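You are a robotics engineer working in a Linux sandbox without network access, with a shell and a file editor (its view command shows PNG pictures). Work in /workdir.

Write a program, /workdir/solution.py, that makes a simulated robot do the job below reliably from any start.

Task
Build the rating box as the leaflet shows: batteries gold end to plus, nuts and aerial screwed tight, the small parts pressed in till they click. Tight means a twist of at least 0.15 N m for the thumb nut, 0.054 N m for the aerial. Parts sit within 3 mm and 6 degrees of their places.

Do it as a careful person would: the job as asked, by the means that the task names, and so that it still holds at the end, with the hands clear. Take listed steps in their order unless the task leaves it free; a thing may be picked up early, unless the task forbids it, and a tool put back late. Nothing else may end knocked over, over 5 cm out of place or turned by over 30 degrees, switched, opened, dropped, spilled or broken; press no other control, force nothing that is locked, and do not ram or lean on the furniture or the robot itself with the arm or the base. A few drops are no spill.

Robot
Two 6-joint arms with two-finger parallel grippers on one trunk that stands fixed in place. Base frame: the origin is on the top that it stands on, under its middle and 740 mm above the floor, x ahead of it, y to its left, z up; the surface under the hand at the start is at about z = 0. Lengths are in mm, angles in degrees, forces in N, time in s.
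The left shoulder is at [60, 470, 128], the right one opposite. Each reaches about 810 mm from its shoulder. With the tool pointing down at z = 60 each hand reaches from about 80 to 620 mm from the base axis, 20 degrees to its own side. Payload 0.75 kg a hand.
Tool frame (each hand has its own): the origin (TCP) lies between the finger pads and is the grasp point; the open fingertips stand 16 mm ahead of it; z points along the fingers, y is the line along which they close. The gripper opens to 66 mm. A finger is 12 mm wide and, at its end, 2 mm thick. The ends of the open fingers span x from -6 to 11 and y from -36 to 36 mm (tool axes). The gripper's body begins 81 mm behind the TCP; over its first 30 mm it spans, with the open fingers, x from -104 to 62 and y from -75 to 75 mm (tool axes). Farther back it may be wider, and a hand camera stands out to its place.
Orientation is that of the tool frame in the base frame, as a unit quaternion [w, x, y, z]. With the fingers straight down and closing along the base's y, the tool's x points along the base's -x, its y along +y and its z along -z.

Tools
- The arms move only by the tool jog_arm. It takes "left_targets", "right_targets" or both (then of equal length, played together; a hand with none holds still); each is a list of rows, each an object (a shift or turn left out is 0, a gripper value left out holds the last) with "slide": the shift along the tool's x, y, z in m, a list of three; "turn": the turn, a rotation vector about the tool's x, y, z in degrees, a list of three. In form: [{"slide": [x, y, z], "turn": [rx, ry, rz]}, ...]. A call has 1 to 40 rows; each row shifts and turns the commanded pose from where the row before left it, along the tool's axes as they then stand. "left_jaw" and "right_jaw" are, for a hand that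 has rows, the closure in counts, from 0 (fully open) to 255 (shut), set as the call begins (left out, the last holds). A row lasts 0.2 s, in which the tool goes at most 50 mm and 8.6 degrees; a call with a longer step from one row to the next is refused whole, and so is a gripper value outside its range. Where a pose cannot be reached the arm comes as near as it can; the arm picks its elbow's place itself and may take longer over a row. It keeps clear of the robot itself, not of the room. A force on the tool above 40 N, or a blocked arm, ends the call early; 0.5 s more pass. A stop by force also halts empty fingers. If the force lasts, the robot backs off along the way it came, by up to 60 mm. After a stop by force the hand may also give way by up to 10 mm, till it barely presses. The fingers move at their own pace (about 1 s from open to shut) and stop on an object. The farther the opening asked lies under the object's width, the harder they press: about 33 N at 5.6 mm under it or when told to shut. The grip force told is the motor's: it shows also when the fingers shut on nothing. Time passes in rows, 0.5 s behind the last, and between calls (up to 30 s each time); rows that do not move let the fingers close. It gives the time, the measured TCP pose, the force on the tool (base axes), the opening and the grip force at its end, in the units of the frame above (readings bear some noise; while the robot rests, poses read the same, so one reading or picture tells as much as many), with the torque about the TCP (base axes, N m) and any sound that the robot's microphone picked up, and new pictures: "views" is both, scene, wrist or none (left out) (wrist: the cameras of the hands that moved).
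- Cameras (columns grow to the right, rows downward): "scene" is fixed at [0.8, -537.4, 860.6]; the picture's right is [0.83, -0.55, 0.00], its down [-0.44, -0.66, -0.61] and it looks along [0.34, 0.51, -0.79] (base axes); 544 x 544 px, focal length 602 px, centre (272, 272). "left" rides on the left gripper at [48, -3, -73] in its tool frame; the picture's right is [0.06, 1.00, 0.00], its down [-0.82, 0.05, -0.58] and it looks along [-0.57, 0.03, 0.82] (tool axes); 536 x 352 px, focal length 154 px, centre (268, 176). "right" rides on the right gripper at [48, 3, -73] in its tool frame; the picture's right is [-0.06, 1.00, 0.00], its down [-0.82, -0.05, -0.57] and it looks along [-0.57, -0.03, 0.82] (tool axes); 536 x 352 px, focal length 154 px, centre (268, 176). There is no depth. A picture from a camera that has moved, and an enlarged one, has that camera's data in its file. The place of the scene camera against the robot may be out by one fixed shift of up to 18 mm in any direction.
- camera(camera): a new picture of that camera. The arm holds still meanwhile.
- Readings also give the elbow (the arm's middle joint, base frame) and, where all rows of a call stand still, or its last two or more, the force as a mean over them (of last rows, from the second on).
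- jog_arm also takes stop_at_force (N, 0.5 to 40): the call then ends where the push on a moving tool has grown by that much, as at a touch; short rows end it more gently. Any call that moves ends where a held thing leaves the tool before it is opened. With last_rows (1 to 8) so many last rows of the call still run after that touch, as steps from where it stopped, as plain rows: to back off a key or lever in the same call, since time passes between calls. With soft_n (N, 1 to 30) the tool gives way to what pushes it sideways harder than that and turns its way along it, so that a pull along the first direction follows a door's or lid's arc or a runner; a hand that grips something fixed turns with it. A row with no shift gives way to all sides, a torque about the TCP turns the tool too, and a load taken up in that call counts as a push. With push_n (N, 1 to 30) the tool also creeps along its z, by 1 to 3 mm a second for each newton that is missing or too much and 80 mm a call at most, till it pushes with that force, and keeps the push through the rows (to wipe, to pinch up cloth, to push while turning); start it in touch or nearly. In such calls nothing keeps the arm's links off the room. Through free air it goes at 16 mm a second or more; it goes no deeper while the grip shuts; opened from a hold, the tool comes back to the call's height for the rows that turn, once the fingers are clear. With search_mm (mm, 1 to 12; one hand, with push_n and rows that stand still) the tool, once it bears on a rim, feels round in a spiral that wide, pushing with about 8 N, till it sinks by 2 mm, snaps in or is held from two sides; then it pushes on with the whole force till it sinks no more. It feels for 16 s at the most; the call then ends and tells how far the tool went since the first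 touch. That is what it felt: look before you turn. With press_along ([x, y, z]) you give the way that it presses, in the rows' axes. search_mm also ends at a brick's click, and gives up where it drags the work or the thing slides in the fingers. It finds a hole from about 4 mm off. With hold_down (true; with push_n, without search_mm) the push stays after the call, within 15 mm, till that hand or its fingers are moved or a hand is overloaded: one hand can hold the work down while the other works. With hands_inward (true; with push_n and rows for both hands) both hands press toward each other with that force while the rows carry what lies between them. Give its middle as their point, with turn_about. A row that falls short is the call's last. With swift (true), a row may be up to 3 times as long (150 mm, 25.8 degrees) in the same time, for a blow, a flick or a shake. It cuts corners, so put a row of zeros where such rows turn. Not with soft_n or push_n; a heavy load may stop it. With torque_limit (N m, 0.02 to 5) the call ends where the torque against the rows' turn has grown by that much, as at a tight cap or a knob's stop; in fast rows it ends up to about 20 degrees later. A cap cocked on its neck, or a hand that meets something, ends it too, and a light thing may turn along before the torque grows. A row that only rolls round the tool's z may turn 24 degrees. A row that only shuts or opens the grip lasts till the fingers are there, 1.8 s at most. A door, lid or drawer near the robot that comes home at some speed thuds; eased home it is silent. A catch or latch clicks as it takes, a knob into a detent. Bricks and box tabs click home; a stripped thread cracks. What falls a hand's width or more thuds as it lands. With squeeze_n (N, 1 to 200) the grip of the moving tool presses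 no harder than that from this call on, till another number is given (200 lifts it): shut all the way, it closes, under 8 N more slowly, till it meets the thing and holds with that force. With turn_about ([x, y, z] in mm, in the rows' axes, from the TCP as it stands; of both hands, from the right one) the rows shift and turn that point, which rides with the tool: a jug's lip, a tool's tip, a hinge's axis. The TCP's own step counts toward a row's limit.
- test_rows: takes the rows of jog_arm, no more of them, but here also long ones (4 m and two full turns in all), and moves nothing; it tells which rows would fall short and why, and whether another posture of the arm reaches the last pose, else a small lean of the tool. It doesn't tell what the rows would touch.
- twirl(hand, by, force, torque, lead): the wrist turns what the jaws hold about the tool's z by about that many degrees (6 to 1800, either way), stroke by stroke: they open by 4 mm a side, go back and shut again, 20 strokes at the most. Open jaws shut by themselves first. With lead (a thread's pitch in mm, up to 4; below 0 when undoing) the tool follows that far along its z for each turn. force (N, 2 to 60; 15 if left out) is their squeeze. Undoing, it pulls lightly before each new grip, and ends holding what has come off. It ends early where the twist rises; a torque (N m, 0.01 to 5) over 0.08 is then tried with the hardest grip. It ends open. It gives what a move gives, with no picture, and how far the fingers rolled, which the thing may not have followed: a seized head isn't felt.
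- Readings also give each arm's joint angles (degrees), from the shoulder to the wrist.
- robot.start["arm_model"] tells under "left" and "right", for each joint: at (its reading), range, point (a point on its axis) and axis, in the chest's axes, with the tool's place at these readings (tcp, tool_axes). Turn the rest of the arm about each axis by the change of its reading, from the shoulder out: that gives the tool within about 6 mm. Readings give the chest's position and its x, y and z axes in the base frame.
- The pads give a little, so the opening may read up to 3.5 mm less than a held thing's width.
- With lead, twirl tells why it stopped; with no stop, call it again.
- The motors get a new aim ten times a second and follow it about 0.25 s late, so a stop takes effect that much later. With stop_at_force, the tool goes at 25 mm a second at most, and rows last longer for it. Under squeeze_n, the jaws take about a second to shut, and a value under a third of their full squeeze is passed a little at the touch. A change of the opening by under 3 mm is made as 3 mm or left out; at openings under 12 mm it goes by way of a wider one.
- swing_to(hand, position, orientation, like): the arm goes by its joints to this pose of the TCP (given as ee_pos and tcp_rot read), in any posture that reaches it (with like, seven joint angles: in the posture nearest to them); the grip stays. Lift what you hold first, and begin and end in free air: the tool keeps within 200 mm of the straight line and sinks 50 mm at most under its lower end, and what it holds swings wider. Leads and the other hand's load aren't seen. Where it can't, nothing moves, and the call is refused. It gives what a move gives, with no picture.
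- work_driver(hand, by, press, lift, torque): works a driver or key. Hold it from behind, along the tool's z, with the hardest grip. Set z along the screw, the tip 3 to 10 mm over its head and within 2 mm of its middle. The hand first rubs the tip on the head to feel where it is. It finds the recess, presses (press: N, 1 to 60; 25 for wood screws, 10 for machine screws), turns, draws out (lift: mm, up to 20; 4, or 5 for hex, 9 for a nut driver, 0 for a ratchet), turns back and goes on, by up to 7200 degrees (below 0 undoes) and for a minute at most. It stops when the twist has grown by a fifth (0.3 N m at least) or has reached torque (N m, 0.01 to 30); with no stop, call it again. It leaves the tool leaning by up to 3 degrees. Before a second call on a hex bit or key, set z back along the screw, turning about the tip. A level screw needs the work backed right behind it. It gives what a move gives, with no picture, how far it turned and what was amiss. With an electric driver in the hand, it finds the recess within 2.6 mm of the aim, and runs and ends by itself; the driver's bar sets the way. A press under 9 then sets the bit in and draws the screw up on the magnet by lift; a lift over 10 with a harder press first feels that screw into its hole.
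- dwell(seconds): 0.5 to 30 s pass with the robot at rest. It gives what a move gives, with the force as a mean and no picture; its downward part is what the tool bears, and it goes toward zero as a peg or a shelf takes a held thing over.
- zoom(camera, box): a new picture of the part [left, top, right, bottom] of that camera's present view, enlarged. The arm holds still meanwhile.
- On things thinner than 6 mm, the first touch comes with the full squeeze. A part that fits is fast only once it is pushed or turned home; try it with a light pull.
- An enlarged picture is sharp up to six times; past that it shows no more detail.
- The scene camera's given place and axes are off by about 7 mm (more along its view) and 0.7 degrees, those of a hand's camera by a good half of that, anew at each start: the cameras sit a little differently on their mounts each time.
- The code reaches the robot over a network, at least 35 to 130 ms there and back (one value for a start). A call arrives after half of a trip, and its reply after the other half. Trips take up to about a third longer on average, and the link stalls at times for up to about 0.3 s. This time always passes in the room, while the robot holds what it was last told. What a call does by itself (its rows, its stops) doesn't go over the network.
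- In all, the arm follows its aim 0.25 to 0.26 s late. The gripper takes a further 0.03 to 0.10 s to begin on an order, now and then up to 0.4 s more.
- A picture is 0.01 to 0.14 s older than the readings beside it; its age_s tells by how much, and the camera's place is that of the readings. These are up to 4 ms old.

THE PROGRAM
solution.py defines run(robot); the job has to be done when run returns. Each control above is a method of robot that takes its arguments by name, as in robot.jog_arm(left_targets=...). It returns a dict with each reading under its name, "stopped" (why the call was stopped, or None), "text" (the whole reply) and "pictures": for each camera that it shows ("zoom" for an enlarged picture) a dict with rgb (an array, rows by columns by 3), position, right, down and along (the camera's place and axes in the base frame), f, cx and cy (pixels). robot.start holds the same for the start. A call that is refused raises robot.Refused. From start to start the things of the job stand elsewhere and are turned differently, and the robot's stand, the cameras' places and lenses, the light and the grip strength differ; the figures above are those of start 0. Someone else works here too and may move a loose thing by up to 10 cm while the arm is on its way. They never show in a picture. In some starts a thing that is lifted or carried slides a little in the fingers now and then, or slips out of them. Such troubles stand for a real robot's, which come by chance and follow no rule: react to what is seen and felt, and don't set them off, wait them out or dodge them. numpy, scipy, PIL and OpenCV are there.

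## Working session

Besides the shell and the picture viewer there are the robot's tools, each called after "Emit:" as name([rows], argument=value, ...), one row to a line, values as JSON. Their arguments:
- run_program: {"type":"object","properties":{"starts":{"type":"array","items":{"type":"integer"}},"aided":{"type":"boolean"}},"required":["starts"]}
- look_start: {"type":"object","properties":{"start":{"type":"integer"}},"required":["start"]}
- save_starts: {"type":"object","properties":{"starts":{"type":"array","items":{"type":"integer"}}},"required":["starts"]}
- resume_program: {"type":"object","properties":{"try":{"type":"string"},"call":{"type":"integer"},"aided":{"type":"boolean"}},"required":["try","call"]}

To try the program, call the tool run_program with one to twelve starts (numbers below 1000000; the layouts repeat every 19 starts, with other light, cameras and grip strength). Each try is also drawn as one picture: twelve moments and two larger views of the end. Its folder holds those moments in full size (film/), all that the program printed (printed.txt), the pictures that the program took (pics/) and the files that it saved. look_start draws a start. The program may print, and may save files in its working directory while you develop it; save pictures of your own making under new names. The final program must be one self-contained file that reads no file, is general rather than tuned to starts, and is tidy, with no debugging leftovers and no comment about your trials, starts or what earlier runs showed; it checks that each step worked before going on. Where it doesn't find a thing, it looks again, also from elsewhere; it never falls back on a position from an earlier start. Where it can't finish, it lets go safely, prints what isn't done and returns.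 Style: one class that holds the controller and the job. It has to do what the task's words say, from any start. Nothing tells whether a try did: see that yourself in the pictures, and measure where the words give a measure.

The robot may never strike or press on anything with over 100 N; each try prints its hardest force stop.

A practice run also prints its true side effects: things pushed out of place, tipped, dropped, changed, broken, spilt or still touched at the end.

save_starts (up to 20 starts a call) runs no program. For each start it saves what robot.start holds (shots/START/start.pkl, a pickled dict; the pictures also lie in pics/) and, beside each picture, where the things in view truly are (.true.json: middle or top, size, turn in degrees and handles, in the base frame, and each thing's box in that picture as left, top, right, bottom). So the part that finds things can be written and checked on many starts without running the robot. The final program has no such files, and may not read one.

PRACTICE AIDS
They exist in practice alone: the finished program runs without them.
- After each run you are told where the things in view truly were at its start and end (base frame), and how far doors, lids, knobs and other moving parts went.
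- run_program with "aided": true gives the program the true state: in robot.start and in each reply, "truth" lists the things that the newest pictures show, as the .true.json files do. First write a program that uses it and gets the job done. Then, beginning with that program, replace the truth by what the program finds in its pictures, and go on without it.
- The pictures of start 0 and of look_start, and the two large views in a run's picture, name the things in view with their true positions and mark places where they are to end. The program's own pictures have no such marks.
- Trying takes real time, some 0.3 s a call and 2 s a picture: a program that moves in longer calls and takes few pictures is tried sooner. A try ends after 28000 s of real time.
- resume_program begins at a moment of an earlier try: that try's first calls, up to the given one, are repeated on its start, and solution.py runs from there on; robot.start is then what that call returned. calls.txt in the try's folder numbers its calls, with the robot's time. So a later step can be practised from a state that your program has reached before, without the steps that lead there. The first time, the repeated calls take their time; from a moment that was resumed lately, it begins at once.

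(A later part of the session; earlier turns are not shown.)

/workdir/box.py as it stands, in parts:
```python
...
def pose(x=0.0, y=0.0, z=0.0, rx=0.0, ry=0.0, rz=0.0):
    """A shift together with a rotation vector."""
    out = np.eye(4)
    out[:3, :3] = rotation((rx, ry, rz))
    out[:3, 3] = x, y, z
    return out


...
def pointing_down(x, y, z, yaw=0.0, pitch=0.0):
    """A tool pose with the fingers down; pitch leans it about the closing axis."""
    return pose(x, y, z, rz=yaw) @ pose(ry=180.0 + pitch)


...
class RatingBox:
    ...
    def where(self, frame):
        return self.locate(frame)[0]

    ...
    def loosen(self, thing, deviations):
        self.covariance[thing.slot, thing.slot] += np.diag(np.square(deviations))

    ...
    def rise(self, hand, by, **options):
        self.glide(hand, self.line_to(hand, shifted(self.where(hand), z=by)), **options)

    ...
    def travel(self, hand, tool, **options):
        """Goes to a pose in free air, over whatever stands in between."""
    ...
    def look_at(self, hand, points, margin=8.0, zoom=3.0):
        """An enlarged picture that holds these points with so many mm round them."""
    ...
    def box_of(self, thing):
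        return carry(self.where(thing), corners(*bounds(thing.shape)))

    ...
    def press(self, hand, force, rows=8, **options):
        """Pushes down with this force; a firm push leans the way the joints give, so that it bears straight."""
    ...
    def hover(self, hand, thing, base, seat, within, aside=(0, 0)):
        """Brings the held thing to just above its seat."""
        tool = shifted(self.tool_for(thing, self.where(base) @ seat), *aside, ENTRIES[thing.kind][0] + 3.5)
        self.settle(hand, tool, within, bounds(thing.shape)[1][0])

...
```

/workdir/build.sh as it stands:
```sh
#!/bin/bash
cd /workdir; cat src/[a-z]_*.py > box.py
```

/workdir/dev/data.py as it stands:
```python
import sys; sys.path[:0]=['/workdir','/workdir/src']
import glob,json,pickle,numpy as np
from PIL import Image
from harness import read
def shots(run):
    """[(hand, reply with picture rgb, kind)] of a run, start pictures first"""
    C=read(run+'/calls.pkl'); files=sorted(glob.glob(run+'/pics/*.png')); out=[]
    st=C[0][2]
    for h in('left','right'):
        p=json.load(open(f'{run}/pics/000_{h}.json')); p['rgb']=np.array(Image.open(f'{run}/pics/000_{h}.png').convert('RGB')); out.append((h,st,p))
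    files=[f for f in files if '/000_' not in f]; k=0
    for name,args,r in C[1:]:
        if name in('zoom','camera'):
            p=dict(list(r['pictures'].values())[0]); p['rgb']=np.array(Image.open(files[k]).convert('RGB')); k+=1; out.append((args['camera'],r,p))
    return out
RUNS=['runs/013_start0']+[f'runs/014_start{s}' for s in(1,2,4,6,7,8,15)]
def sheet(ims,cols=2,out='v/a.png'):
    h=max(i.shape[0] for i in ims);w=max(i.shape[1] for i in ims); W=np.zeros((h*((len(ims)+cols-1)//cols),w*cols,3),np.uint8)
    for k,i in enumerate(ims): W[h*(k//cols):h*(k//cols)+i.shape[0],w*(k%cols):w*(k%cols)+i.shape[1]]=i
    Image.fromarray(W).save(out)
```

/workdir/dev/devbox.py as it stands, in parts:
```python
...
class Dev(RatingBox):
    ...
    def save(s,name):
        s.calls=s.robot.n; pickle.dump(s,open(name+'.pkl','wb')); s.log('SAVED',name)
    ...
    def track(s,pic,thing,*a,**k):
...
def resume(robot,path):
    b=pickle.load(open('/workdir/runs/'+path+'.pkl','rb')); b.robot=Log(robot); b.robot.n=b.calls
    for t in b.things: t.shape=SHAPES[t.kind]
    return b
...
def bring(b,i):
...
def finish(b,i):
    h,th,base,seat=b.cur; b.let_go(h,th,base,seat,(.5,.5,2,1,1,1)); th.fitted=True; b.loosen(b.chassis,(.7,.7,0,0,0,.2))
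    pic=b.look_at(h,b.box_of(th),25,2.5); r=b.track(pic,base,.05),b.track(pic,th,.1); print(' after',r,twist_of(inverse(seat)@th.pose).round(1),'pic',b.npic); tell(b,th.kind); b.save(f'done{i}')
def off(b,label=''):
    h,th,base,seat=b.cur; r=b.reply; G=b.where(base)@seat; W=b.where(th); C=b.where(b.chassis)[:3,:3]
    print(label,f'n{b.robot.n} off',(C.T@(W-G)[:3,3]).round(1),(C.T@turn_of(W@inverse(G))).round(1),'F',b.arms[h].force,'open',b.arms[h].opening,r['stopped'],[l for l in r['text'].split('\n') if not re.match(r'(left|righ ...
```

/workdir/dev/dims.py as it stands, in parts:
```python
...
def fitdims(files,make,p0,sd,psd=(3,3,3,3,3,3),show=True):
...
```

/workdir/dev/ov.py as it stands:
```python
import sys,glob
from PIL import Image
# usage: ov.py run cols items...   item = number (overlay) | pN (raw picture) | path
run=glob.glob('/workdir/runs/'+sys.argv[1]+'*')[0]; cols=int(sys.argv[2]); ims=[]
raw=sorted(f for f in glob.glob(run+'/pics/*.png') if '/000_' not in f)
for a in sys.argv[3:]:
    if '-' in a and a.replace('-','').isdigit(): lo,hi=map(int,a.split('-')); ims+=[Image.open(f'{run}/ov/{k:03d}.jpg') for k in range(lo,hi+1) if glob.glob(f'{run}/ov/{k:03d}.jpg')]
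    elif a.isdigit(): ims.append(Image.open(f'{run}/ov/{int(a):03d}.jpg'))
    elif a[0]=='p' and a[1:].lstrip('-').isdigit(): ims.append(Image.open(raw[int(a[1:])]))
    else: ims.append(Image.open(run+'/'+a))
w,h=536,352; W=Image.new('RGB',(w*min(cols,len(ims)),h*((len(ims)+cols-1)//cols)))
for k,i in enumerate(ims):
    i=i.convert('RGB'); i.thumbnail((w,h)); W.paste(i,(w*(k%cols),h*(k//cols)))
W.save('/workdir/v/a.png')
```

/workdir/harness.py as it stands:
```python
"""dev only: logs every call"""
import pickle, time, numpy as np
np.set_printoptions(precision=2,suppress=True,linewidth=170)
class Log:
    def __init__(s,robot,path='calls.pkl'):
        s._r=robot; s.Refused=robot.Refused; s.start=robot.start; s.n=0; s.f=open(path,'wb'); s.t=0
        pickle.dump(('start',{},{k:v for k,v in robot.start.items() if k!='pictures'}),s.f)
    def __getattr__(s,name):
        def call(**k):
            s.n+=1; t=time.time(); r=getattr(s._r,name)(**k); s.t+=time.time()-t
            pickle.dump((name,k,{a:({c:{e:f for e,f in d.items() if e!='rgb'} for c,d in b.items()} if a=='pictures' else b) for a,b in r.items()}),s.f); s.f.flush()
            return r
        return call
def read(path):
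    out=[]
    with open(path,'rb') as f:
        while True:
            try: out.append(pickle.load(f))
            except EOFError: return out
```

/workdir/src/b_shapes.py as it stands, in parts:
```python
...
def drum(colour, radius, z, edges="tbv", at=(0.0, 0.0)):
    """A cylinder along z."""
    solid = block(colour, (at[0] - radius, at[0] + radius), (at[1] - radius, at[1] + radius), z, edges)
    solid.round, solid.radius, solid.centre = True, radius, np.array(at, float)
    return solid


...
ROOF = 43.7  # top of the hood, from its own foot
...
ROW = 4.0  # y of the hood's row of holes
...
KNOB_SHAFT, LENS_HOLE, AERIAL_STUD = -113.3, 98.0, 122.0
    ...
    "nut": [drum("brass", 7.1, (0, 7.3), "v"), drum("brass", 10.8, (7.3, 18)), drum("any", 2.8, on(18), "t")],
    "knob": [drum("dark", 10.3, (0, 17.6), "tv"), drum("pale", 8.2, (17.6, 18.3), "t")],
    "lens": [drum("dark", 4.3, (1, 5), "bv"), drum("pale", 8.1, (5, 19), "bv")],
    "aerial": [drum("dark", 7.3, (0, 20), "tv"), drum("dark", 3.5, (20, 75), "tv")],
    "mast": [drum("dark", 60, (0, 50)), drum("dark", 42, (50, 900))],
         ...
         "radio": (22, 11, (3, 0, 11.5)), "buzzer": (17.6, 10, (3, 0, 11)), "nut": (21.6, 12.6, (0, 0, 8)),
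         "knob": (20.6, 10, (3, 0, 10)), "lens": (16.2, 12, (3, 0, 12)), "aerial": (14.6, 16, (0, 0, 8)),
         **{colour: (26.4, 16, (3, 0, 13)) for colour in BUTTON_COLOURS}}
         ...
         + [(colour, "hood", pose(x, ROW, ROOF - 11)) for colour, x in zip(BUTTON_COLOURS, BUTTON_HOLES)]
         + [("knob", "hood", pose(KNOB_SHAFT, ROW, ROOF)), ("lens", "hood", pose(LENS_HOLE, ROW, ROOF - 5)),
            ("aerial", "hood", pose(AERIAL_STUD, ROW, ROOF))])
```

Emit:
resume_program(try="036_start2", call=237, aided=true)

```text
start 2: the program ran to its end; ended at 772 s after 28 calls; force stops 0; side effects: none; picture: runs/037_start2/film.png
truly, at the start (base frame, mm): rating box chassis middle [296.0, 46.0, 33.0], turned 90.0 degrees; circuit board middle [232.0, 347.0, 22.0], turned -108.0 degrees; rating box hood middle [393.0, 8.0, 28.0], turned 89.0 degrees; battery middle [373.0, 258.0, 15.0], turned -94.0 degrees; battery middle [423.0, 255.0, 15.0], turned -94.0 degrees; radio module middle [356.0, 328.0, 8.0], turned 180.0 degrees; buzzer middle [468.0, 161.0, 8.0], turned 106.0 degrees; thumb nut middle [134.0, -181.0, 9.0], turned -107.0 degrees; thumb nut middle [282.0, -194.0, 9.0], turned -138.0 degrees; red push button middle [337.0, -233.0, 12.0], turned 146.0 degrees; orange push button middle [92.0, -297.0, 12.0], turned 159.0 degrees; yellow push button middle [410.0, -228.0, 12.0], turned 18.0 degrees; green push button middle [196.0, 2.0, 12.0], turned -51.0 degrees; blue push button middle [503.0, -268.0, 12.0], turned 147.0 degrees; volume knob middle [312.0, -350.0, 9.0], turned 124.0 degrees; lamp lens middle [226.0, -312.0, 10.0], turned 95.0 degrees
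truly, at the end (base frame, mm): rating box chassis middle [299.0, 43.0, 33.0], turned 90.0 degrees; circuit board middle [298.0, 103.0, 24.0], turned 90.0 degrees; rating box hood middle [298.0, 43.0, 38.0], turned 90.0 degrees; battery middle [299.0, -1.0, 21.0], turned 90.0 degrees; radio module middle [298.0, 79.0, 31.0], turned 90.0 degrees; thumb nut middle [134.0, -181.0, 9.0], turned -107.0 degrees; thumb nut middle [300.0, -109.0, 62.0], turned -144.0 degrees; red push button middle [337.0, -233.0, 12.0], turned 146.0 degrees; orange push button middle [92.0, -297.0, 12.0], turned 159.0 degrees; yellow push button middle [410.0, -228.0, 12.0], turned 18.0 degrees; green push button middle [196.0, 2.0, 12.0], turned -51.0 degrees; blue push button middle [503.0, -268.0, 12.0], turned 147.0 degrees; volume knob middle [312.0, -350.0, 9.0], turned 124.0 degrees; lamp lens middle [226.0, -312.0, 10.0], turned 95.0 degrees; aerial middle [217.0, -252.0, 42.0], turned -155.0 degrees; aerial holder middle [206.0, -227.0, 6.0], turned -65.0 degrees
True True [ 0.05 -0.17 -0.1   0.18  0.14  0.  ]
twirl n246 off [-0.  -0.2 -0.1] [0.2 0.  0. ] F [ 0.1  1.9 -0.5] open 32.5 the twist at the wrist rose to the torque asked for ['fingers rolled: 66.0', 'strokes: 3', 'stopped: the twist at the wrist rose to the torque asked for']
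700.8 [56.49 19.59 92.81  4.54 69.41 85.86] [-0.01, 0.04, -0.03] [-0.93  9.3  -2.66  0.74  1.22 81.56]
  chassis [297.0, 44.0, 33.0] 90.0 | thumb nut [-152.    0.   62.] 126.0 0 
True True [ 0.05 -0.2  -0.08  0.2   0.15  0.  ]
twirl n254 off [-0.1 -0.2 -0.1] [0.2 0.  0. ] F [-0.1 -0.4 -0.4] open 34.0 it turns too hard, or the strokes slip, at about 0.22 N m ['fingers rolled: 82.0', 'strokes: 3', 'stopped: it turns too hard, or the strokes slip, at about 0.22 N m']
732.3 [56.72 19.51 93.5   5.6  68.18 98.02] [-0.02, 0.0, 0.02] [-0.62 15.    0.09 -0.33  1.44 94.17]
  chassis [298.0, 43.0, 33.0] 90.0 | thumb nut [-152.    0.   62.] 126.0 0 
True True [ 0.05 -0.22 -0.08  0.18  0.19  0.  ]
twirl n264 off [-0.1 -0.2 -0.1] [0.3 0.1 0. ] F [-0.9 -0.8  1. ] open 33.0 it turns too hard, or the strokes slip, at about 0.21 N m ['fingers rolled: 88.0', 'strokes: 3', 'stopped: it turns too hard, or the strokes slip, at about 0.21 N m']
772.3 [56.53 19.39 93.39  5.59 68.47 97.01] [0.0, -0.04, -0.02] [-0.3  15.43 -1.27 -0.27  1.45 93.48]
  chassis [299.0, 43.0, 33.0] 90.0 | thumb nut [-152.   -1.   62.] 126.0 0
```

```bash
cd /workdir; cat > solution.py <<'E'
import sys; sys.path[:0]=['/workdir/dev']
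from devbox import *
def run(robot):
    b=resume(robot,'036_start2/tw'); h,th,base,seat=b.cur; th.fitted=True; b.loosen(b.chassis,(3.5,3.5,0,0,0,1.4)); b.rise(h,40)
    b.track(b.look_at(h,b.box_of(th),45,2.5),base,.05)
    for i in (8,9,13):
        h,th,base,seat=bring(b,i); off(b,'hover')
        for f in (7,14,20,28):
            r=b.press(h,f); off(b,f'press{f}')
            if r.get('heard'): break
        finish(b,i)
    for kind in ('lens','aerial'):
        th=[t for t in b.things if t.kind==kind][0]; x,y,_=b.where(th)[:3,3]
        for yaw,pitch,z in ((0,0,100),(0,35,90),(-60,35,90)) if kind=='aerial' else ((0,0,50),(0,-30,45),(-60,35,45)):
            b.travel(h,pointing_down(x,y,z,yaw,pitch)@pose(x=-25)); pic=b.look_at(h,b.box_of(th),6,5); b.track(pic,th,.1)
E
```

```text
(no output)
```

Emit:
resume_program(try="036_start2", call=237, aided=true)

```text
start 2: the program ran to its end; ended at 810 s after 80 calls; force stops 0; side effects: none; picture: runs/038_start2/film.png
truly, at the start (base frame, mm): rating box chassis middle [296.0, 46.0, 33.0], turned 90.0 degrees; circuit board middle [232.0, 347.0, 22.0], turned -108.0 degrees; rating box hood middle [393.0, 8.0, 28.0], turned 89.0 degrees; battery middle [373.0, 258.0, 15.0], turned -94.0 degrees; battery middle [423.0, 255.0, 15.0], turned -94.0 degrees; radio module middle [356.0, 328.0, 8.0], turned 180.0 degrees; buzzer middle [468.0, 161.0, 8.0], turned 106.0 degrees; thumb nut middle [134.0, -181.0, 9.0], turned -107.0 degrees; thumb nut middle [282.0, -194.0, 9.0], turned -138.0 degrees; red push button middle [337.0, -233.0, 12.0], turned 146.0 degrees; orange push button middle [92.0, -297.0, 12.0], turned 159.0 degrees; yellow push button middle [410.0, -228.0, 12.0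], turned 18.0 degrees; green push button middle [196.0, 2.0, 12.0], turned -51.0 degrees; blue push button middle [503.0, -268.0, 12.0], turned 147.0 degrees; volume knob middle [312.0, -350.0, 9.0], turned 124.0 degrees; lamp lens middle [226.0, -312.0, 10.0], turned 95.0 degrees
truly, at the end (base frame, mm): rating box chassis middle [294.0, 39.0, 33.0], turned 88.0 degrees; circuit board middle [295.0, 99.0, 24.0], turned 88.0 degrees; rating box hood middle [293.0, 39.0, 38.0], turned 88.0 degrees; battery middle [291.0, -69.0, 21.0], turned 88.0 degrees; battery middle [292.0, -5.0, 21.0], turned 88.0 degrees; radio module middle [294.0, 75.0, 31.0], turned 88.0 degrees; thumb nut middle [134.0, -181.0, 9.0], turned -107.0 degrees; thumb nut middle [289.0, -113.0, 62.0], turned -136.0 degrees; red push button middle [287.0, -35.0, 54.0], turned 168.0 degrees; orange push button middle [288.0, 0.0, 54.0], turned 155.0 degrees; yellow push button middle [410.0, -228.0, 12.0], turned 18.0 degrees; green push button middle [196.0, 2.0, 12.0], turned -51.0 degrees; blue push button middle [503.0, -268.0, 12.0], turned 147.0 degrees; volume knob middle [286.0, -73.0, 63.0], turned 150.0 degrees; lamp lens middle [226.0, -312.0, 10.0], turned 95.0 degrees; aerial middle [217.0, -252.0, 42.0], turned -155.0 degrees
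8 red right final True pick True opening 25.3 pic 66
(True, True) in hand [ 0.3 -0.1 -0.5 -0.2 -1.2  0.2] pic 68
hover n254 off [-0.4 -0.4 14.7] [-0.  -0.   0.2] F [0.3 1.  1. ] open 25.3 None []
press7 n255 off [-0.4 -0.6  1.8] [-0.1 -0.1  0.2] F [-1.2 -0.7 10.7] open 25.3 None ['heard: snap']
 after (True, True) [ 0.3 -0.4  1.9 -0.6 -1.1 -0. ] pic 69
  chassis [297.0, 44.0, 33.0] 90.0 | red push button [-74.   5.  54.] 79.0 0 
9 orange right final True pick True opening 25.4 pic 71
(True, True) in hand [-0.2 -0.1  0.1 -0.5  4.  -0.1] pic 73
hover n279 off [-0.6  0.5 15.1] [ 0.1  0.2 -0.3] F [-0.6  0.1  1.2] open 25.4 None []
press7 n280 off [-0.5 -0.2  2.3] [-0.1 -0.  -0.2] F [ 0.  -0.7  8.6] open 25.4 None ['heard: snap']
 after (True, True) [-0.  -0.3  1.2 -0.5  0.2  0. ] pic 74
  chassis [297.0, 44.0, 33.0] 90.0 | orange push button [-39.   5.  54.] 67.0 0 
13 knob right final True pick True opening 19.8 pic 76
(True, True) in hand [-3.2 -0.1 -0.8 -0.   0.2  0.7] pic 78
hover n297 off [ 0.6 -0.4 15.5] [-0.1 -0.4 -0.1] F [0.4 0.8 0.8] open 19.8 None []
press7 n298 off [ 1.6 -0.9 11.9] [-0.2 -0.5  0. ] F [ 0.  -0.4  8.1] open 19.8 None []
press14 n299 off [ 2.1 -1.3 11.8] [-0.6 -1.3  0.2] F [-0.5 -1.1 15. ] open 19.8 None []
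press20 n300 off [ 2.9 -2.1 11.3] [-1.3 -2.5  0.3] F [-0.8  0.5 20.2] open 19.8 None []
press28 n301 off [ 2.7 -2.5  0.5] [-2.4 -4.3  0.5] F [ 0.6  1.7 30.1] open 18.6 None []
 after (True, True) [ 0.  -0.1  1.2  0.2  0.8  0. ] pic 79
  chassis [296.0, 42.0, 33.0] 89.0 | volume knob [-112.1    4.    63. ] 62.0 0
```

```bash
cd /workdir; cat runs/038_start2/printed.txt | cut -c1-150| head -12; grep -v settle runs/038_start2/log.txt
```

```text
8 red right final True pick True opening 25.3 pic 66
(True, True) in hand [ 0.3 -0.1 -0.5 -0.2 -1.2  0.2] pic 68
hover n254 off [-0.4 -0.4 14.7] [-0.  -0.   0.2] F [0.3 1.  1. ] open 25.3 None []
press7 n255 off [-0.4 -0.6  1.8] [-0.1 -0.1  0.2] F [-1.2 -0.7 10.7] open 25.3 None ['heard: snap']
 after (True, True) [ 0.3 -0.4  1.9 -0.6 -1.1 -0. ] pic 69
  chassis [297.0, 44.0, 33.0] 90.0 | red push button [-74.   5.  54.] 79.0 0 
9 orange right final True pick True opening 25.4 pic 71
(True, True) in hand [-0.2 -0.1  0.1 -0.5  4.  -0.1] pic 73
hover n279 off [-0.6  0.5 15.1] [ 0.1  0.2 -0.3] F [-0.6  0.1  1.2] open 25.4 None []
press7 n280 off [-0.5 -0.2  2.3] [-0.1 -0.  -0.2] F [ 0.  -0.7  8.6] open 25.4 None ['heard: snap']
 after (True, True) [-0.  -0.3  1.2 -0.5  0.2  0. ] pic 74
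  chassis [297.0, 44.0, 33.0] 90.0 | orange push button [-39.   5.  54.] 67.0 0 
239  pic64 hood True score 0.94 share 0.96 moved [-2.  -2.5 -0.2  0.1 -0.  -0.2]
241  pic65 red True score 0.96 share 0.88 moved [ 0.7 -2.3  0.3 -0.5  0.5  6.5]
243  pic66 red True score 0.97 share 0.89 moved [-0.3 -0.5  0.2 -0.2  0.3  0.1]
250  pic67 red True score 0.84 share 0.79 moved [0.  0.1 0.4 0.9 0.2 0. ]
250  pic67 hood True score 0.92 share 0.89 moved [ 1.9  2.7  0.8  0.5 -0.4  0. ]
252  pic68 red True score 0.86 share 0.81 moved [ 0.  -0.1  0.2  0.3 -0.2 -0. ]
252  pic68 hood True score 0.94 share 0.88 moved [ 0.4 -0.1 -0.3 -0.1 -0.2  0. ]
254 SAVED hover8
255   reply None snap
258  pic69 hood True score 0.90 share 0.83 moved [ 0.2  0.  -0.1  0.  -0.2 -0. ]
258  pic69 red True score 0.86 share 0.90 moved [ 0.6  0.3  1.7  0.9 -0.9  0. ]
259 SAVED done8
261  pic70 orange True score 0.97 share 0.77 moved [-1.1 -4.6 -0.6 -0.5  0.   1.1]
263  pic71 orange True score 0.99 share 0.80 moved [ 0.2 -0.7 -0.2 -0.2  0.  -0.5]
270  pic72 orange True score 0.83 share 0.77 moved [-0.3 -1.  -0.5 -3.1  0.9 -0. ]
270  pic72 hood True score 0.91 share 0.80 moved [ 1.   1.5  0.3  0.3 -0.2  0.1]
272  pic73 orange True score 0.81 share 0.65 moved [-0.1 -0.2 -0.1 -0.5  0.6 -0. ]
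272  pic73 hood True score 0.93 share 0.84 moved [ 0.6 -0.4 -0.2 -0.1 -0.1 -0.1]
279 SAVED hover9
280   reply None snap
283  pic74 hood True score 0.93 share 0.81 moved [-0.5  0.3  0.   0.1  0.  -0. ]
283  pic74 orange True score 0.87 share 0.84 moved [ 0.3 -0.3  1.4 -0.4 -0.5  0. ]
284 SAVED done9
286  pic75 knob True score 0.92 share 0.89 moved [ 0.5 -1.2 -0.2 -0.  -0.  -0.2]
288  pic76 knob True score 0.95 share 0.87 moved [ 0.3 -0.4 -0.3  0.   0.1  0.2]
294  pic77 knob True score 0.80 share 0.85 moved [-0.  -0.  -0.6 -0.3  0.3  0. ]
294  pic77 hood True score 0.93 share 0.87 moved [ 0.9  1.6  1.2  0.3 -0.4  0.1]
296  pic78 knob True score 0.76 share 0.86 moved [-0.  -0.  -0.3 -0.3  0.3 -0. ]
296  pic78 hood True score 0.90 share 0.92 moved [ 0.2 -0.9 -0.5 -0.2 -0.  -0.1]
297 SAVED hover13
304  pic79 hood True score 0.83 share 0.79 moved [ 0.2 -1.7 -0.8 -0.2  0.2 -0.5]
304  pic79 knob True score 0.84 share 0.89 moved [ 0.1 -0.1  1.4 -0.6  0.7  0. ]
305 SAVED done13
307  pic80 lens True score 0.96 share 0.75 moved [ 0.7 -0.9 -1.5 -0.1 -0.1  5.3]
309  pic81 lens True score 0.91 share 0.72 moved [-0.1 -1.5 -0.8 -0.2  0.1 -1.4]
311  pic82 lens True score 0.87 share 0.68 moved [ 1.7  0.5 -0.   0.1 -0.2 -0.2]
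313  pic83 aerial True score 0.69 share 0.48 moved [-0.7 -0.1  0.   0.4  0.   1.3]
315  pic84 aerial True score 0.77 share 0.51 moved [-0.2 -0.4  0.3  0.   0.3  0.8]
317  pic85 aerial True score 0.84 share 0.49 moved [ 0.8  0.3  0.4  0.2 -0.1  0.8]
```

```bash
cd /workdir; python dev/ov.py 038 3 69 76-85 p-12 p-13
```

```text
(no output)
```

View /workdir/v/a.png

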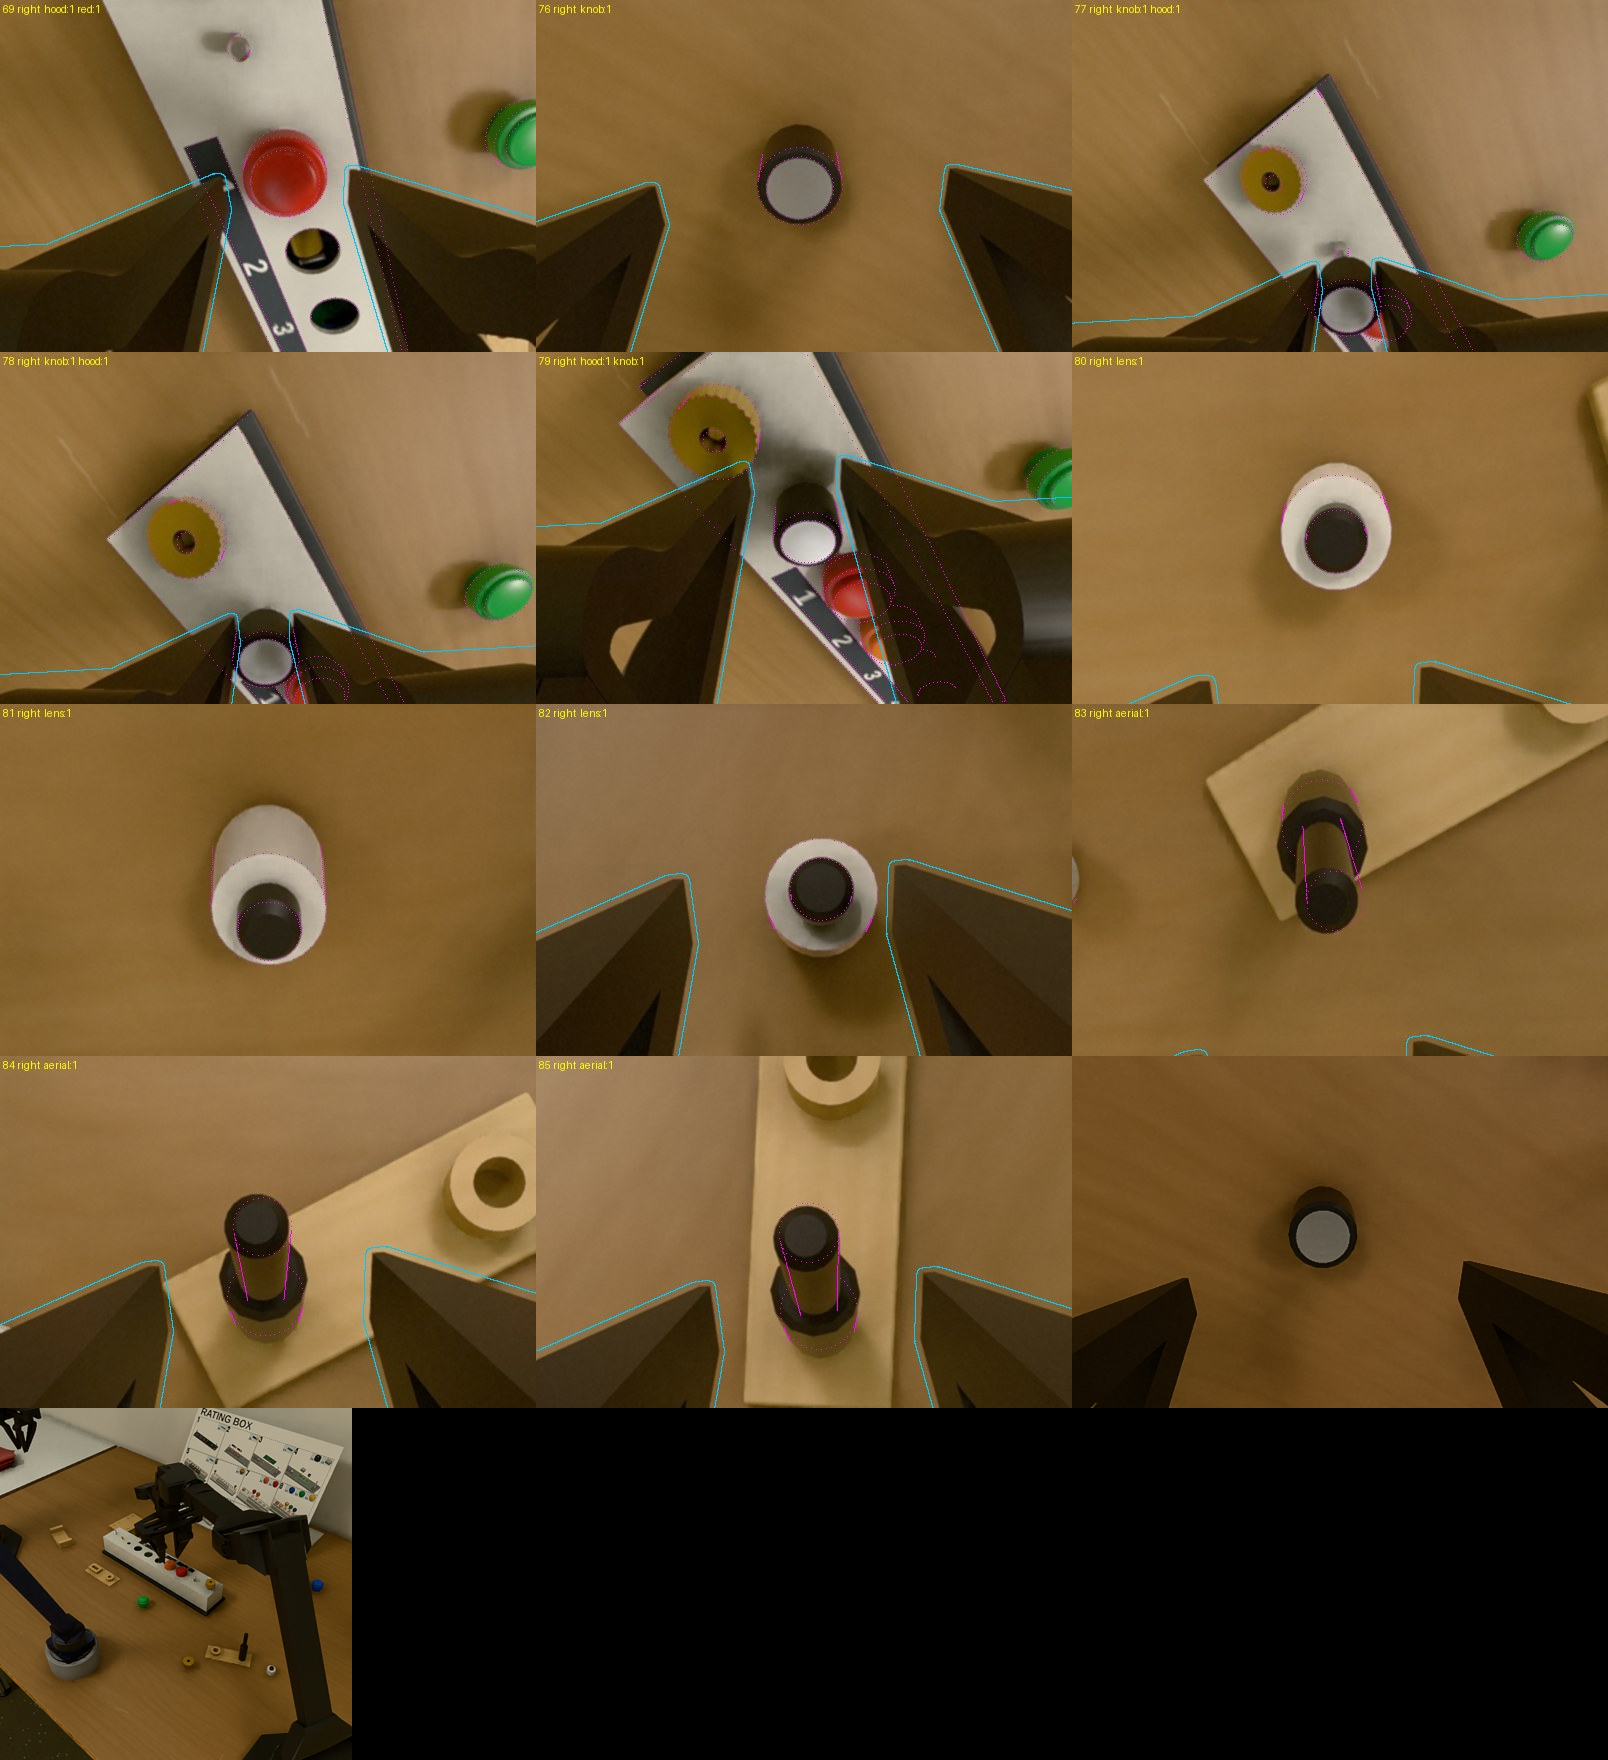

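```bash
cd /workdir; cat dev/dims.py; python - <<'E'
import harness
L=harness.read('runs/038_start2/calls.pkl')
T={}
for n,k,r in L:
    for t in r.get('truth',[]): T[t['name']]=t
for t in T.values(): print(t)
E
ls runs/038_start2/tr
```

```text
import sys,glob; sys.path[:0]=['/workdir/dev']
from devbox import *
from data import sheet
def fitdims(files,make,p0,sd,psd=(3,3,3,3,3,3),show=True):
    D=[pickle.load(open(f,'rb')) for g in files for f in sorted(glob.glob('/workdir/runs/'+g))]
    for d in D: d[0].rgb=d[0].rgb.astype(np.float32)
    p0=np.array(p0,float); p=p0.copy(); n=len(p); X=np.zeros((len(D),6))
    for reach in (8,8,6,5,4,3,2,2,2):
        H=np.diag(1/np.square(np.r_[sd,np.tile(psd,len(D))])); g=-H@np.r_[p-p0,X.ravel()]; rs=[]
        for k,(pic,W,par) in enumerate(D):
            M=displaced(W,X[k]); eye=carry(inverse(M),pic.camera[:3,3]); L=outline(make(*p),eye,.7); P=carry(M,L[:,:3]); ok=in_view(pic,P); L=L[ok]; P=P[ok]
            N,off,cl=edge_offsets(pic,P,L[:,3:6]@M[:3,:3].T,reach); u=project(pic,P); J=np.zeros((len(P),len(g)))
            for j in range(n):
                q=p.copy(); q[j]+=.02; L2=outline(make(*q),eye,.7)
                d=np.linalg.norm(L[:,None,:3]-L2[None,:,:3],axis=2)+5*(1-np.abs(L[:,3:6]@L2[:,3:6].T)); i=d.argmin(1); v=L2[i,:3]-L[:,:3]; v-=(v*L[:,3:6]).sum(1)[:,None]*L[:,3:6]; v[np.linalg.norm(v,axis=1)>.05]=0
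                J[:,j]=((project(pic,carry(M,L[:,:3]+v))-u)*N).sum(1)/.02
            for j in range(6): J[:,n+6*k+j]=((project(pic,carry(displaced(M,np.eye(6)[j]*.01),L[:,:3]))-u)*N).sum(1)/.01
            w=cl/(max(.6,reach/3.5)**2+off**2)/6; H+=J.T@(w[:,None]*J); g+=J.T@(w*off); rs.append(np.mean(np.abs(off)<1.1))
        st=np.linalg.solve(H,g); p+=st[:n]; X+=st[n:].reshape(-1,6)
    print('p',p.round(2),'+-',np.sqrt(np.diag(np.linalg.inv(H))[:n]).round(2),'share',np.round(rs,2)); print(' pose change',X.round(1).tolist())
    ims=[]
    for k,(pic,W,par) in enumerate(D):
        M=displaced(W,X[k]); im=(255*(pic.rgb.clip(0,255)/255)**.7).astype(np.uint8); P=carry(M,outline(make(*p),carry(inverse(M),pic.camera[:3,3]),.6)[:,:3])
        r,c,i=pixel_at(pic.free,project(pic,P)); im[r[i],c[i]]=(255,0,255); ims.append(im)
    return ims,[twist_of(displaced(d[1],x)) for d,x in zip(D,X)]
{'name': 'rating box chassis', 'centre': [294.0, 39.0, 33.0], 'size': [344.0, 72.0, 65.0], 'yaw': 88.0, 'tilt': 0, 'foot_top_z': [0.0, 65.0]}
{'name': 'circuit board', 'centre': [295.0, 99.0, 24.0], 'size': [104.0, 42.0, 8.0], 'yaw': 88.0, 'tilt': 0, 'foot_top_z': [20.0, 28.0]}
{'name': 'rating box hood', 'centre': [293.0, 39.0, 38.0], 'size': [334.0, 56.0, 55.0], 'yaw': 88.0, 'tilt': 0, 'foot_top_z': [10.0, 65.0]}
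{'name': 'battery', 'centre': [292.0, -5.0, 21.0], 'size': [50.0, 14.0, 14.0], 'yaw': 88.0, 'tilt': 11, 'foot_top_z': [13.0, 29.0]}
{'name': 'radio module', 'centre': [294.0, 75.0, 31.0], 'size': [26.0, 22.0, 16.0], 'yaw': 88.0, 'tilt': 2, 'foot_top_z': [23.0, 40.0]}
{'name': 'thumb nut', 'centre': [289.0, -113.0, 62.0], 'size': [22.0, 22.0, 18.0], 'yaw': -136.0, 'tilt': 0, 'foot_top_z': [53.0, 71.0]}
{'name': 'red push button', 'centre': [287.0, -35.0, 54.0], 'size': [27.0, 27.0, 24.0], 'yaw': 168.0, 'tilt': 0, 'foot_top_z': [42.0, 66.0]}
{'name': 'orange push button', 'centre': [288.0, 0.0, 54.0], 'size': [27.0, 27.0, 24.0], 'yaw': 155.0, 'tilt': 0, 'foot_top_z': [42.0, 66.0]}
{'name': 'yellow push button', 'centre': [410.0, -228.0, 12.0], 'size': [27.0, 27.0, 24.0], 'yaw': 18.0, 'tilt': 0, 'foot_top_z': [0.0, 24.0]}
{'name': 'green push button', 'centre': [196.0, 2.0, 12.0], 'size': [27.0, 27.0, 24.0], 'yaw': -51.0, 'tilt': 0, 'foot_top_z': [0.0, 24.0]}
{'name': 'blue push button', 'centre': [503.0, -268.0, 12.0], 'size': [27.0, 27.0, 24.0], 'yaw': 147.0, 'tilt': 0, 'foot_top_z': [0.0, 24.0]}
{'name': 'volume knob', 'centre': [286.0, -73.0, 63.0], 'size': [21.0, 21.0, 18.0], 'yaw': 150.0, 'tilt': 0, 'foot_top_z': [54.0, 72.0]}
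{'name': 'lamp lens', 'centre': [226.0, -312.0, 10.0], 'size': [16.0, 16.0, 20.0], 'yaw': 95.0, 'tilt': 180, 'foot_top_z': [0.0, 20.0]}
{'name': 'aerial', 'centre': [217.0, -252.0, 42.0], 'size': [15.0, 15.0, 75.0], 'yaw': -155.0, 'tilt': 0, 'foot_top_z': [4.0, 79.0]}
{'name': 'buzzer', 'centre': [297.0, 132.0, 31.0], 'size': [18.0, 18.0, 15.0], 'yaw': 37.0, 'tilt': 0, 'foot_top_z': [23.0, 38.0]}
064_hood.pkl
065_red.pkl
066_red.pkl
067_hood.pkl
067_red.pkl
068_hood.pkl
068_red.pkl
069_hood.pkl
069_red.pkl
070_orange.pkl
071_orange.pkl
072_hood.pkl
072_orange.pkl
073_hood.pkl
073_orange.pkl
074_hood.pkl
074_orange.pkl
075_knob.pkl
076_knob.pkl
077_hood.pkl
077_knob.pkl
078_hood.pkl
078_knob.pkl
079_hood.pkl
079_knob.pkl
080_lens.pkl
081_lens.pkl
082_lens.pkl
083_aerial.pkl
084_aerial.pkl
085_aerial.pkl
```

```bash
cd /workdir; cat > /tmp/d.py <<'E'
import sys; sys.path[:0]=['/workdir/dev']
from dims import *
A=[]
i,P=fitdims(['038_start2/tr/*aerial*'],lambda r,h,r2,r3,c:[drum('dark',r,(0,h),'tbv'),drum('dark',r2,(h,75-c),'tv'),drum('dark',r3,(75-c,75),'t')],(7.4,28,4.4,3,1.5),(1,6,1,1,1),psd=(2,2,.5,.7,.7,1)); A+=i; print(np.round(P,1))
i,P=fitdims(['038_start2/tr/*lens*'],lambda r,h,r2,r3,c:[drum('dark',r,(c,h),'bv'),drum('pale',r2,(h,20),'tbv'),drum('dark',r3,(0,c),'b')],(4.3,7,8.1,3.3,1),(1,3,1,1,1),psd=(2,2,1.5,.5,.5,1)); A+=i; print(np.round(P,1))
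i,P=fitdims(['038_start2/tr/07[5679]*knob*'],lambda r,h,r2,c:[drum('dark',r,(0,h),'tbv'),drum('pale',r2,(h,h+c),'t')],(10.3,17.6,8.2,.7),(1,.5,1,.5),psd=(2,2,1.5,1,1,1)); A+=i[:3]; print(np.round(P,1))
W=Image.new('RGB',(3*400,3*263))
for k,i in enumerate(A): W.paste(Image.fromarray(i).resize((400,263)),(400*(k%3),263*(k//3)))
W.save('/workdir/v/a.png')
E
python /tmp/d.py
```

```text
p [ 7.53 27.37  4.07  3.03  3.67] +- [0.04 0.8  0.02 0.05 0.22] share [0.77 0.82 0.84]
 pose change [[0.8, 0.1, -0.2, 0.9, 0.1, 0.0], [-0.6, 0.1, 0.1, 0.6, -0.3, 0.0], [-0.4, 0.5, 0.1, 0.5, -0.1, 0.0]]
[[ 216.6 -253.6    4.1    0.5    0.     1.8]
 [ 215.2 -253.6    4.5    0.2   -0.3    2.5]
 [ 215.5 -253.2    4.5    0.2   -0.1    3.3]]
p [4.51 5.23 8.04 3.32 1.49] +- [0.04 0.15 0.07 0.04 0.14] share [0.93 0.8  0.93]
 pose change [[0.1, -0.1, -0.5, 0.7, -0.1, 0.0], [0.3, -0.0, -0.2, 0.5, -0.0, 0.0], [-0.0, -0.1, 0.5, 0.7, -0.0, -0.0]]
[[ 224.  -312.8   19.3 -179.1   -7.9   -0.3]
 [ 224.6 -313.    19.6 -179.4   -6.3   -0. ]
 [ 224.4 -313.1   20.3 -179.2   -6.4   -0.1]]
p [10.31 17.13  8.04  1.36] +- [0.08 0.26 0.07 0.13] share [0.95 0.93 0.99 0.96]
 pose change [[0.3, 0.2, -0.7, 0.7, -0.1, 0.0], [0.4, 0.2, -0.5, 0.6, -0.1, 0.0], [0.0, 0.1, 0.1, 0.6, -0.2, -0.0], [-0.1, -0.3, 1.0, 0.7, -0.2, -0.0]]
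[[ 309.9 -351.1   -0.7    0.7   -0.2   29.7]
 [ 310.4 -351.8   -0.5    0.5   -0.3   30. ]
 [ 288.9  -70.9   90.7    0.7   -0.3   59.6]
 [ 289.9  -73.1   54.4    0.5   -0.2   58.9]]
```

View /workdir/v/a.png

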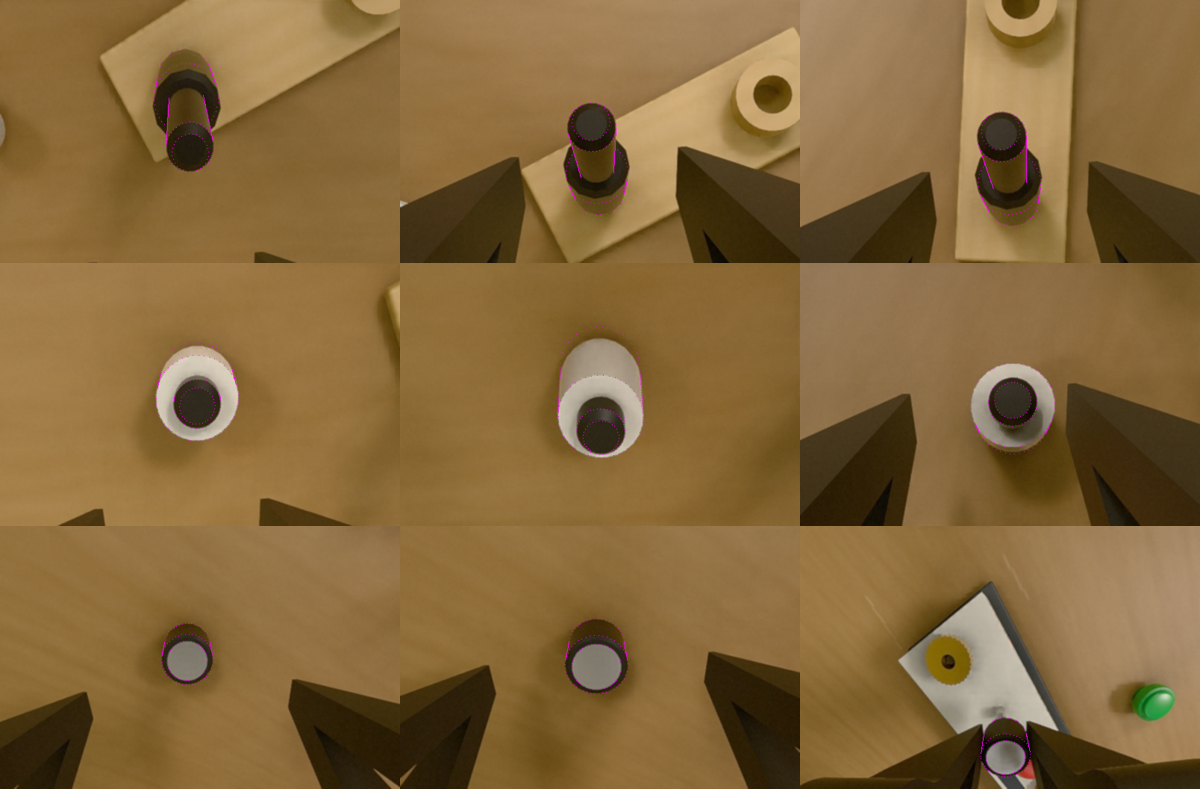

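```bash
cd /workdir; python - <<'E'
import re
p='src/b_shapes.py'; s=open(p).read()
s=s.replace('''"knob": [drum("dark", 10.3, (0, 17.6), "tv"), drum("pale", 8.2, (17.6, 18.3), "t")],''','''"knob": [drum("dark", 10.3, (0, 17.1)), drum("pale", 8.05, (17.1, 18.4), "t")],''')
s=s.replace('''"lens": [drum("dark", 4.3, (1, 5), "bv"), drum("pale", 8.1, (5, 19), "bv")],''','''"lens": [drum("pale", 8.05, (5.2, 20)), drum("dark", 4.5, (1.4, 5.2), "bv"), drum("dark", 3.3, (0, 1.4), "b")],''')
s=s.replace('''"aerial": [drum("dark", 7.3, (0, 20), "tv"), drum("dark", 3.5, (20, 75), "tv")],''','''"aerial": [drum("dark", 7.5, (0, 27.4)), drum("dark", 4.1, (27.4, 72), "tv"), drum("dark", 3.0, (72, 75), "t")],''')
s=s.replace('''"lens": (16.2, 12, (3, 0, 12)), "aerial": (14.6, 16, (0, 0, 8)),''','''"lens": (16.1, 12.5, (3, 0, 15)), "aerial": (14.8, 23, (1, 0, 12)),''')
s=s.replace('pose(KNOB_SHAFT, ROW, ROOF)','pose(KNOB_SHAFT, ROW, ROOF + 0.6)').replace("ROOF - 5))","ROOF - 5.2))")
open(p,'w').write(s)
E
./build.sh; cat > solution.py <<'E'
import sys; sys.path[:0]=['/workdir/dev']
from devbox import *
def run(robot):
    b=resume(robot,'038_start2/hover13'); h,th,base,seat=b.cur
    b.hover(h,th,base,seat,.5,(-.3,-.8)); off(b,'hover')
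    for f in (4,7,10,14,18,22,26,30):
        r=b.press(h,f); off(b,f'press{f}')
        if r.get('heard'): break
    finish(b,13)
E
```

```text
(no output)
```

Emit:
resume_program(try="038_start2", call=297, aided=true)

```text
start 2: the program ran to its end; ended at 802 s after 10 calls; force stops 0; side effects: none; picture: runs/039_start2/film.png
truly, at the start (base frame, mm): rating box chassis middle [296.0, 46.0, 33.0], turned 90.0 degrees; circuit board middle [232.0, 347.0, 22.0], turned -108.0 degrees; rating box hood middle [393.0, 8.0, 28.0], turned 89.0 degrees; battery middle [373.0, 258.0, 15.0], turned -94.0 degrees; battery middle [423.0, 255.0, 15.0], turned -94.0 degrees; radio module middle [356.0, 328.0, 8.0], turned 180.0 degrees; buzzer middle [468.0, 161.0, 8.0], turned 106.0 degrees; thumb nut middle [134.0, -181.0, 9.0], turned -107.0 degrees; thumb nut middle [282.0, -194.0, 9.0], turned -138.0 degrees; red push button middle [337.0, -233.0, 12.0], turned 146.0 degrees; orange push button middle [92.0, -297.0, 12.0], turned 159.0 degrees; yellow push button middle [410.0, -228.0, 12.0], turned 18.0 degrees; green push button middle [196.0, 2.0, 12.0], turned -51.0 degrees; blue push button middle [503.0, -268.0, 12.0], turned 147.0 degrees; volume knob middle [312.0, -350.0, 9.0], turned 124.0 degrees; lamp lens middle [226.0, -312.0, 10.0], turned 95.0 degrees
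truly, at the end (base frame, mm): rating box chassis middle [297.0, 44.0, 33.0], turned 90.0 degrees; circuit board middle [296.0, 104.0, 24.0], turned 90.0 degrees; rating box hood middle [296.0, 44.0, 38.0], turned 90.0 degrees; battery middle [296.0, -64.0, 21.0], turned 90.0 degrees; battery middle [296.0, 0.0, 21.0], turned 89.0 degrees; radio module middle [296.0, 80.0, 31.0], turned 89.0 degrees; thumb nut middle [134.0, -181.0, 9.0], turned -107.0 degrees; thumb nut middle [296.0, -108.0, 62.0], turned -134.0 degrees; red push button middle [292.0, -30.0, 54.0], turned 169.0 degrees; orange push button middle [292.0, 5.0, 54.0], turned 157.0 degrees; yellow push button middle [410.0, -228.0, 12.0], turned 18.0 degrees; green push button middle [196.0, 2.0, 12.0], turned -51.0 degrees; blue push button middle [503.0, -268.0, 12.0], turned 147.0 degrees; volume knob middle [291.0, -69.0, 62.0], turned 154.0 degrees; lamp lens middle [226.0, -312.0, 10.0], turned 95.0 degrees; aerial middle [217.0, -252.0, 42.0], turned -155.0 degrees
hover n302 off [-1.  -0.3 15. ] [-0.1 -0.1 -0.1] F [0.3 0.6 2.2] open 19.8 None []
press4 n303 off [-0.4 -0.6 -0. ] [-0.2 -0.3 -0.1] F [-1.1 -1.  11. ] open 19.8 None ['heard: snap']
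 after (True, True) [ 0.1  0.1  0.8  0.3  0.2 -0. ] pic 79
  chassis [297.0, 44.0, 33.0] 90.0 | volume knob [-113.    6.   62.] 64.0 0
```

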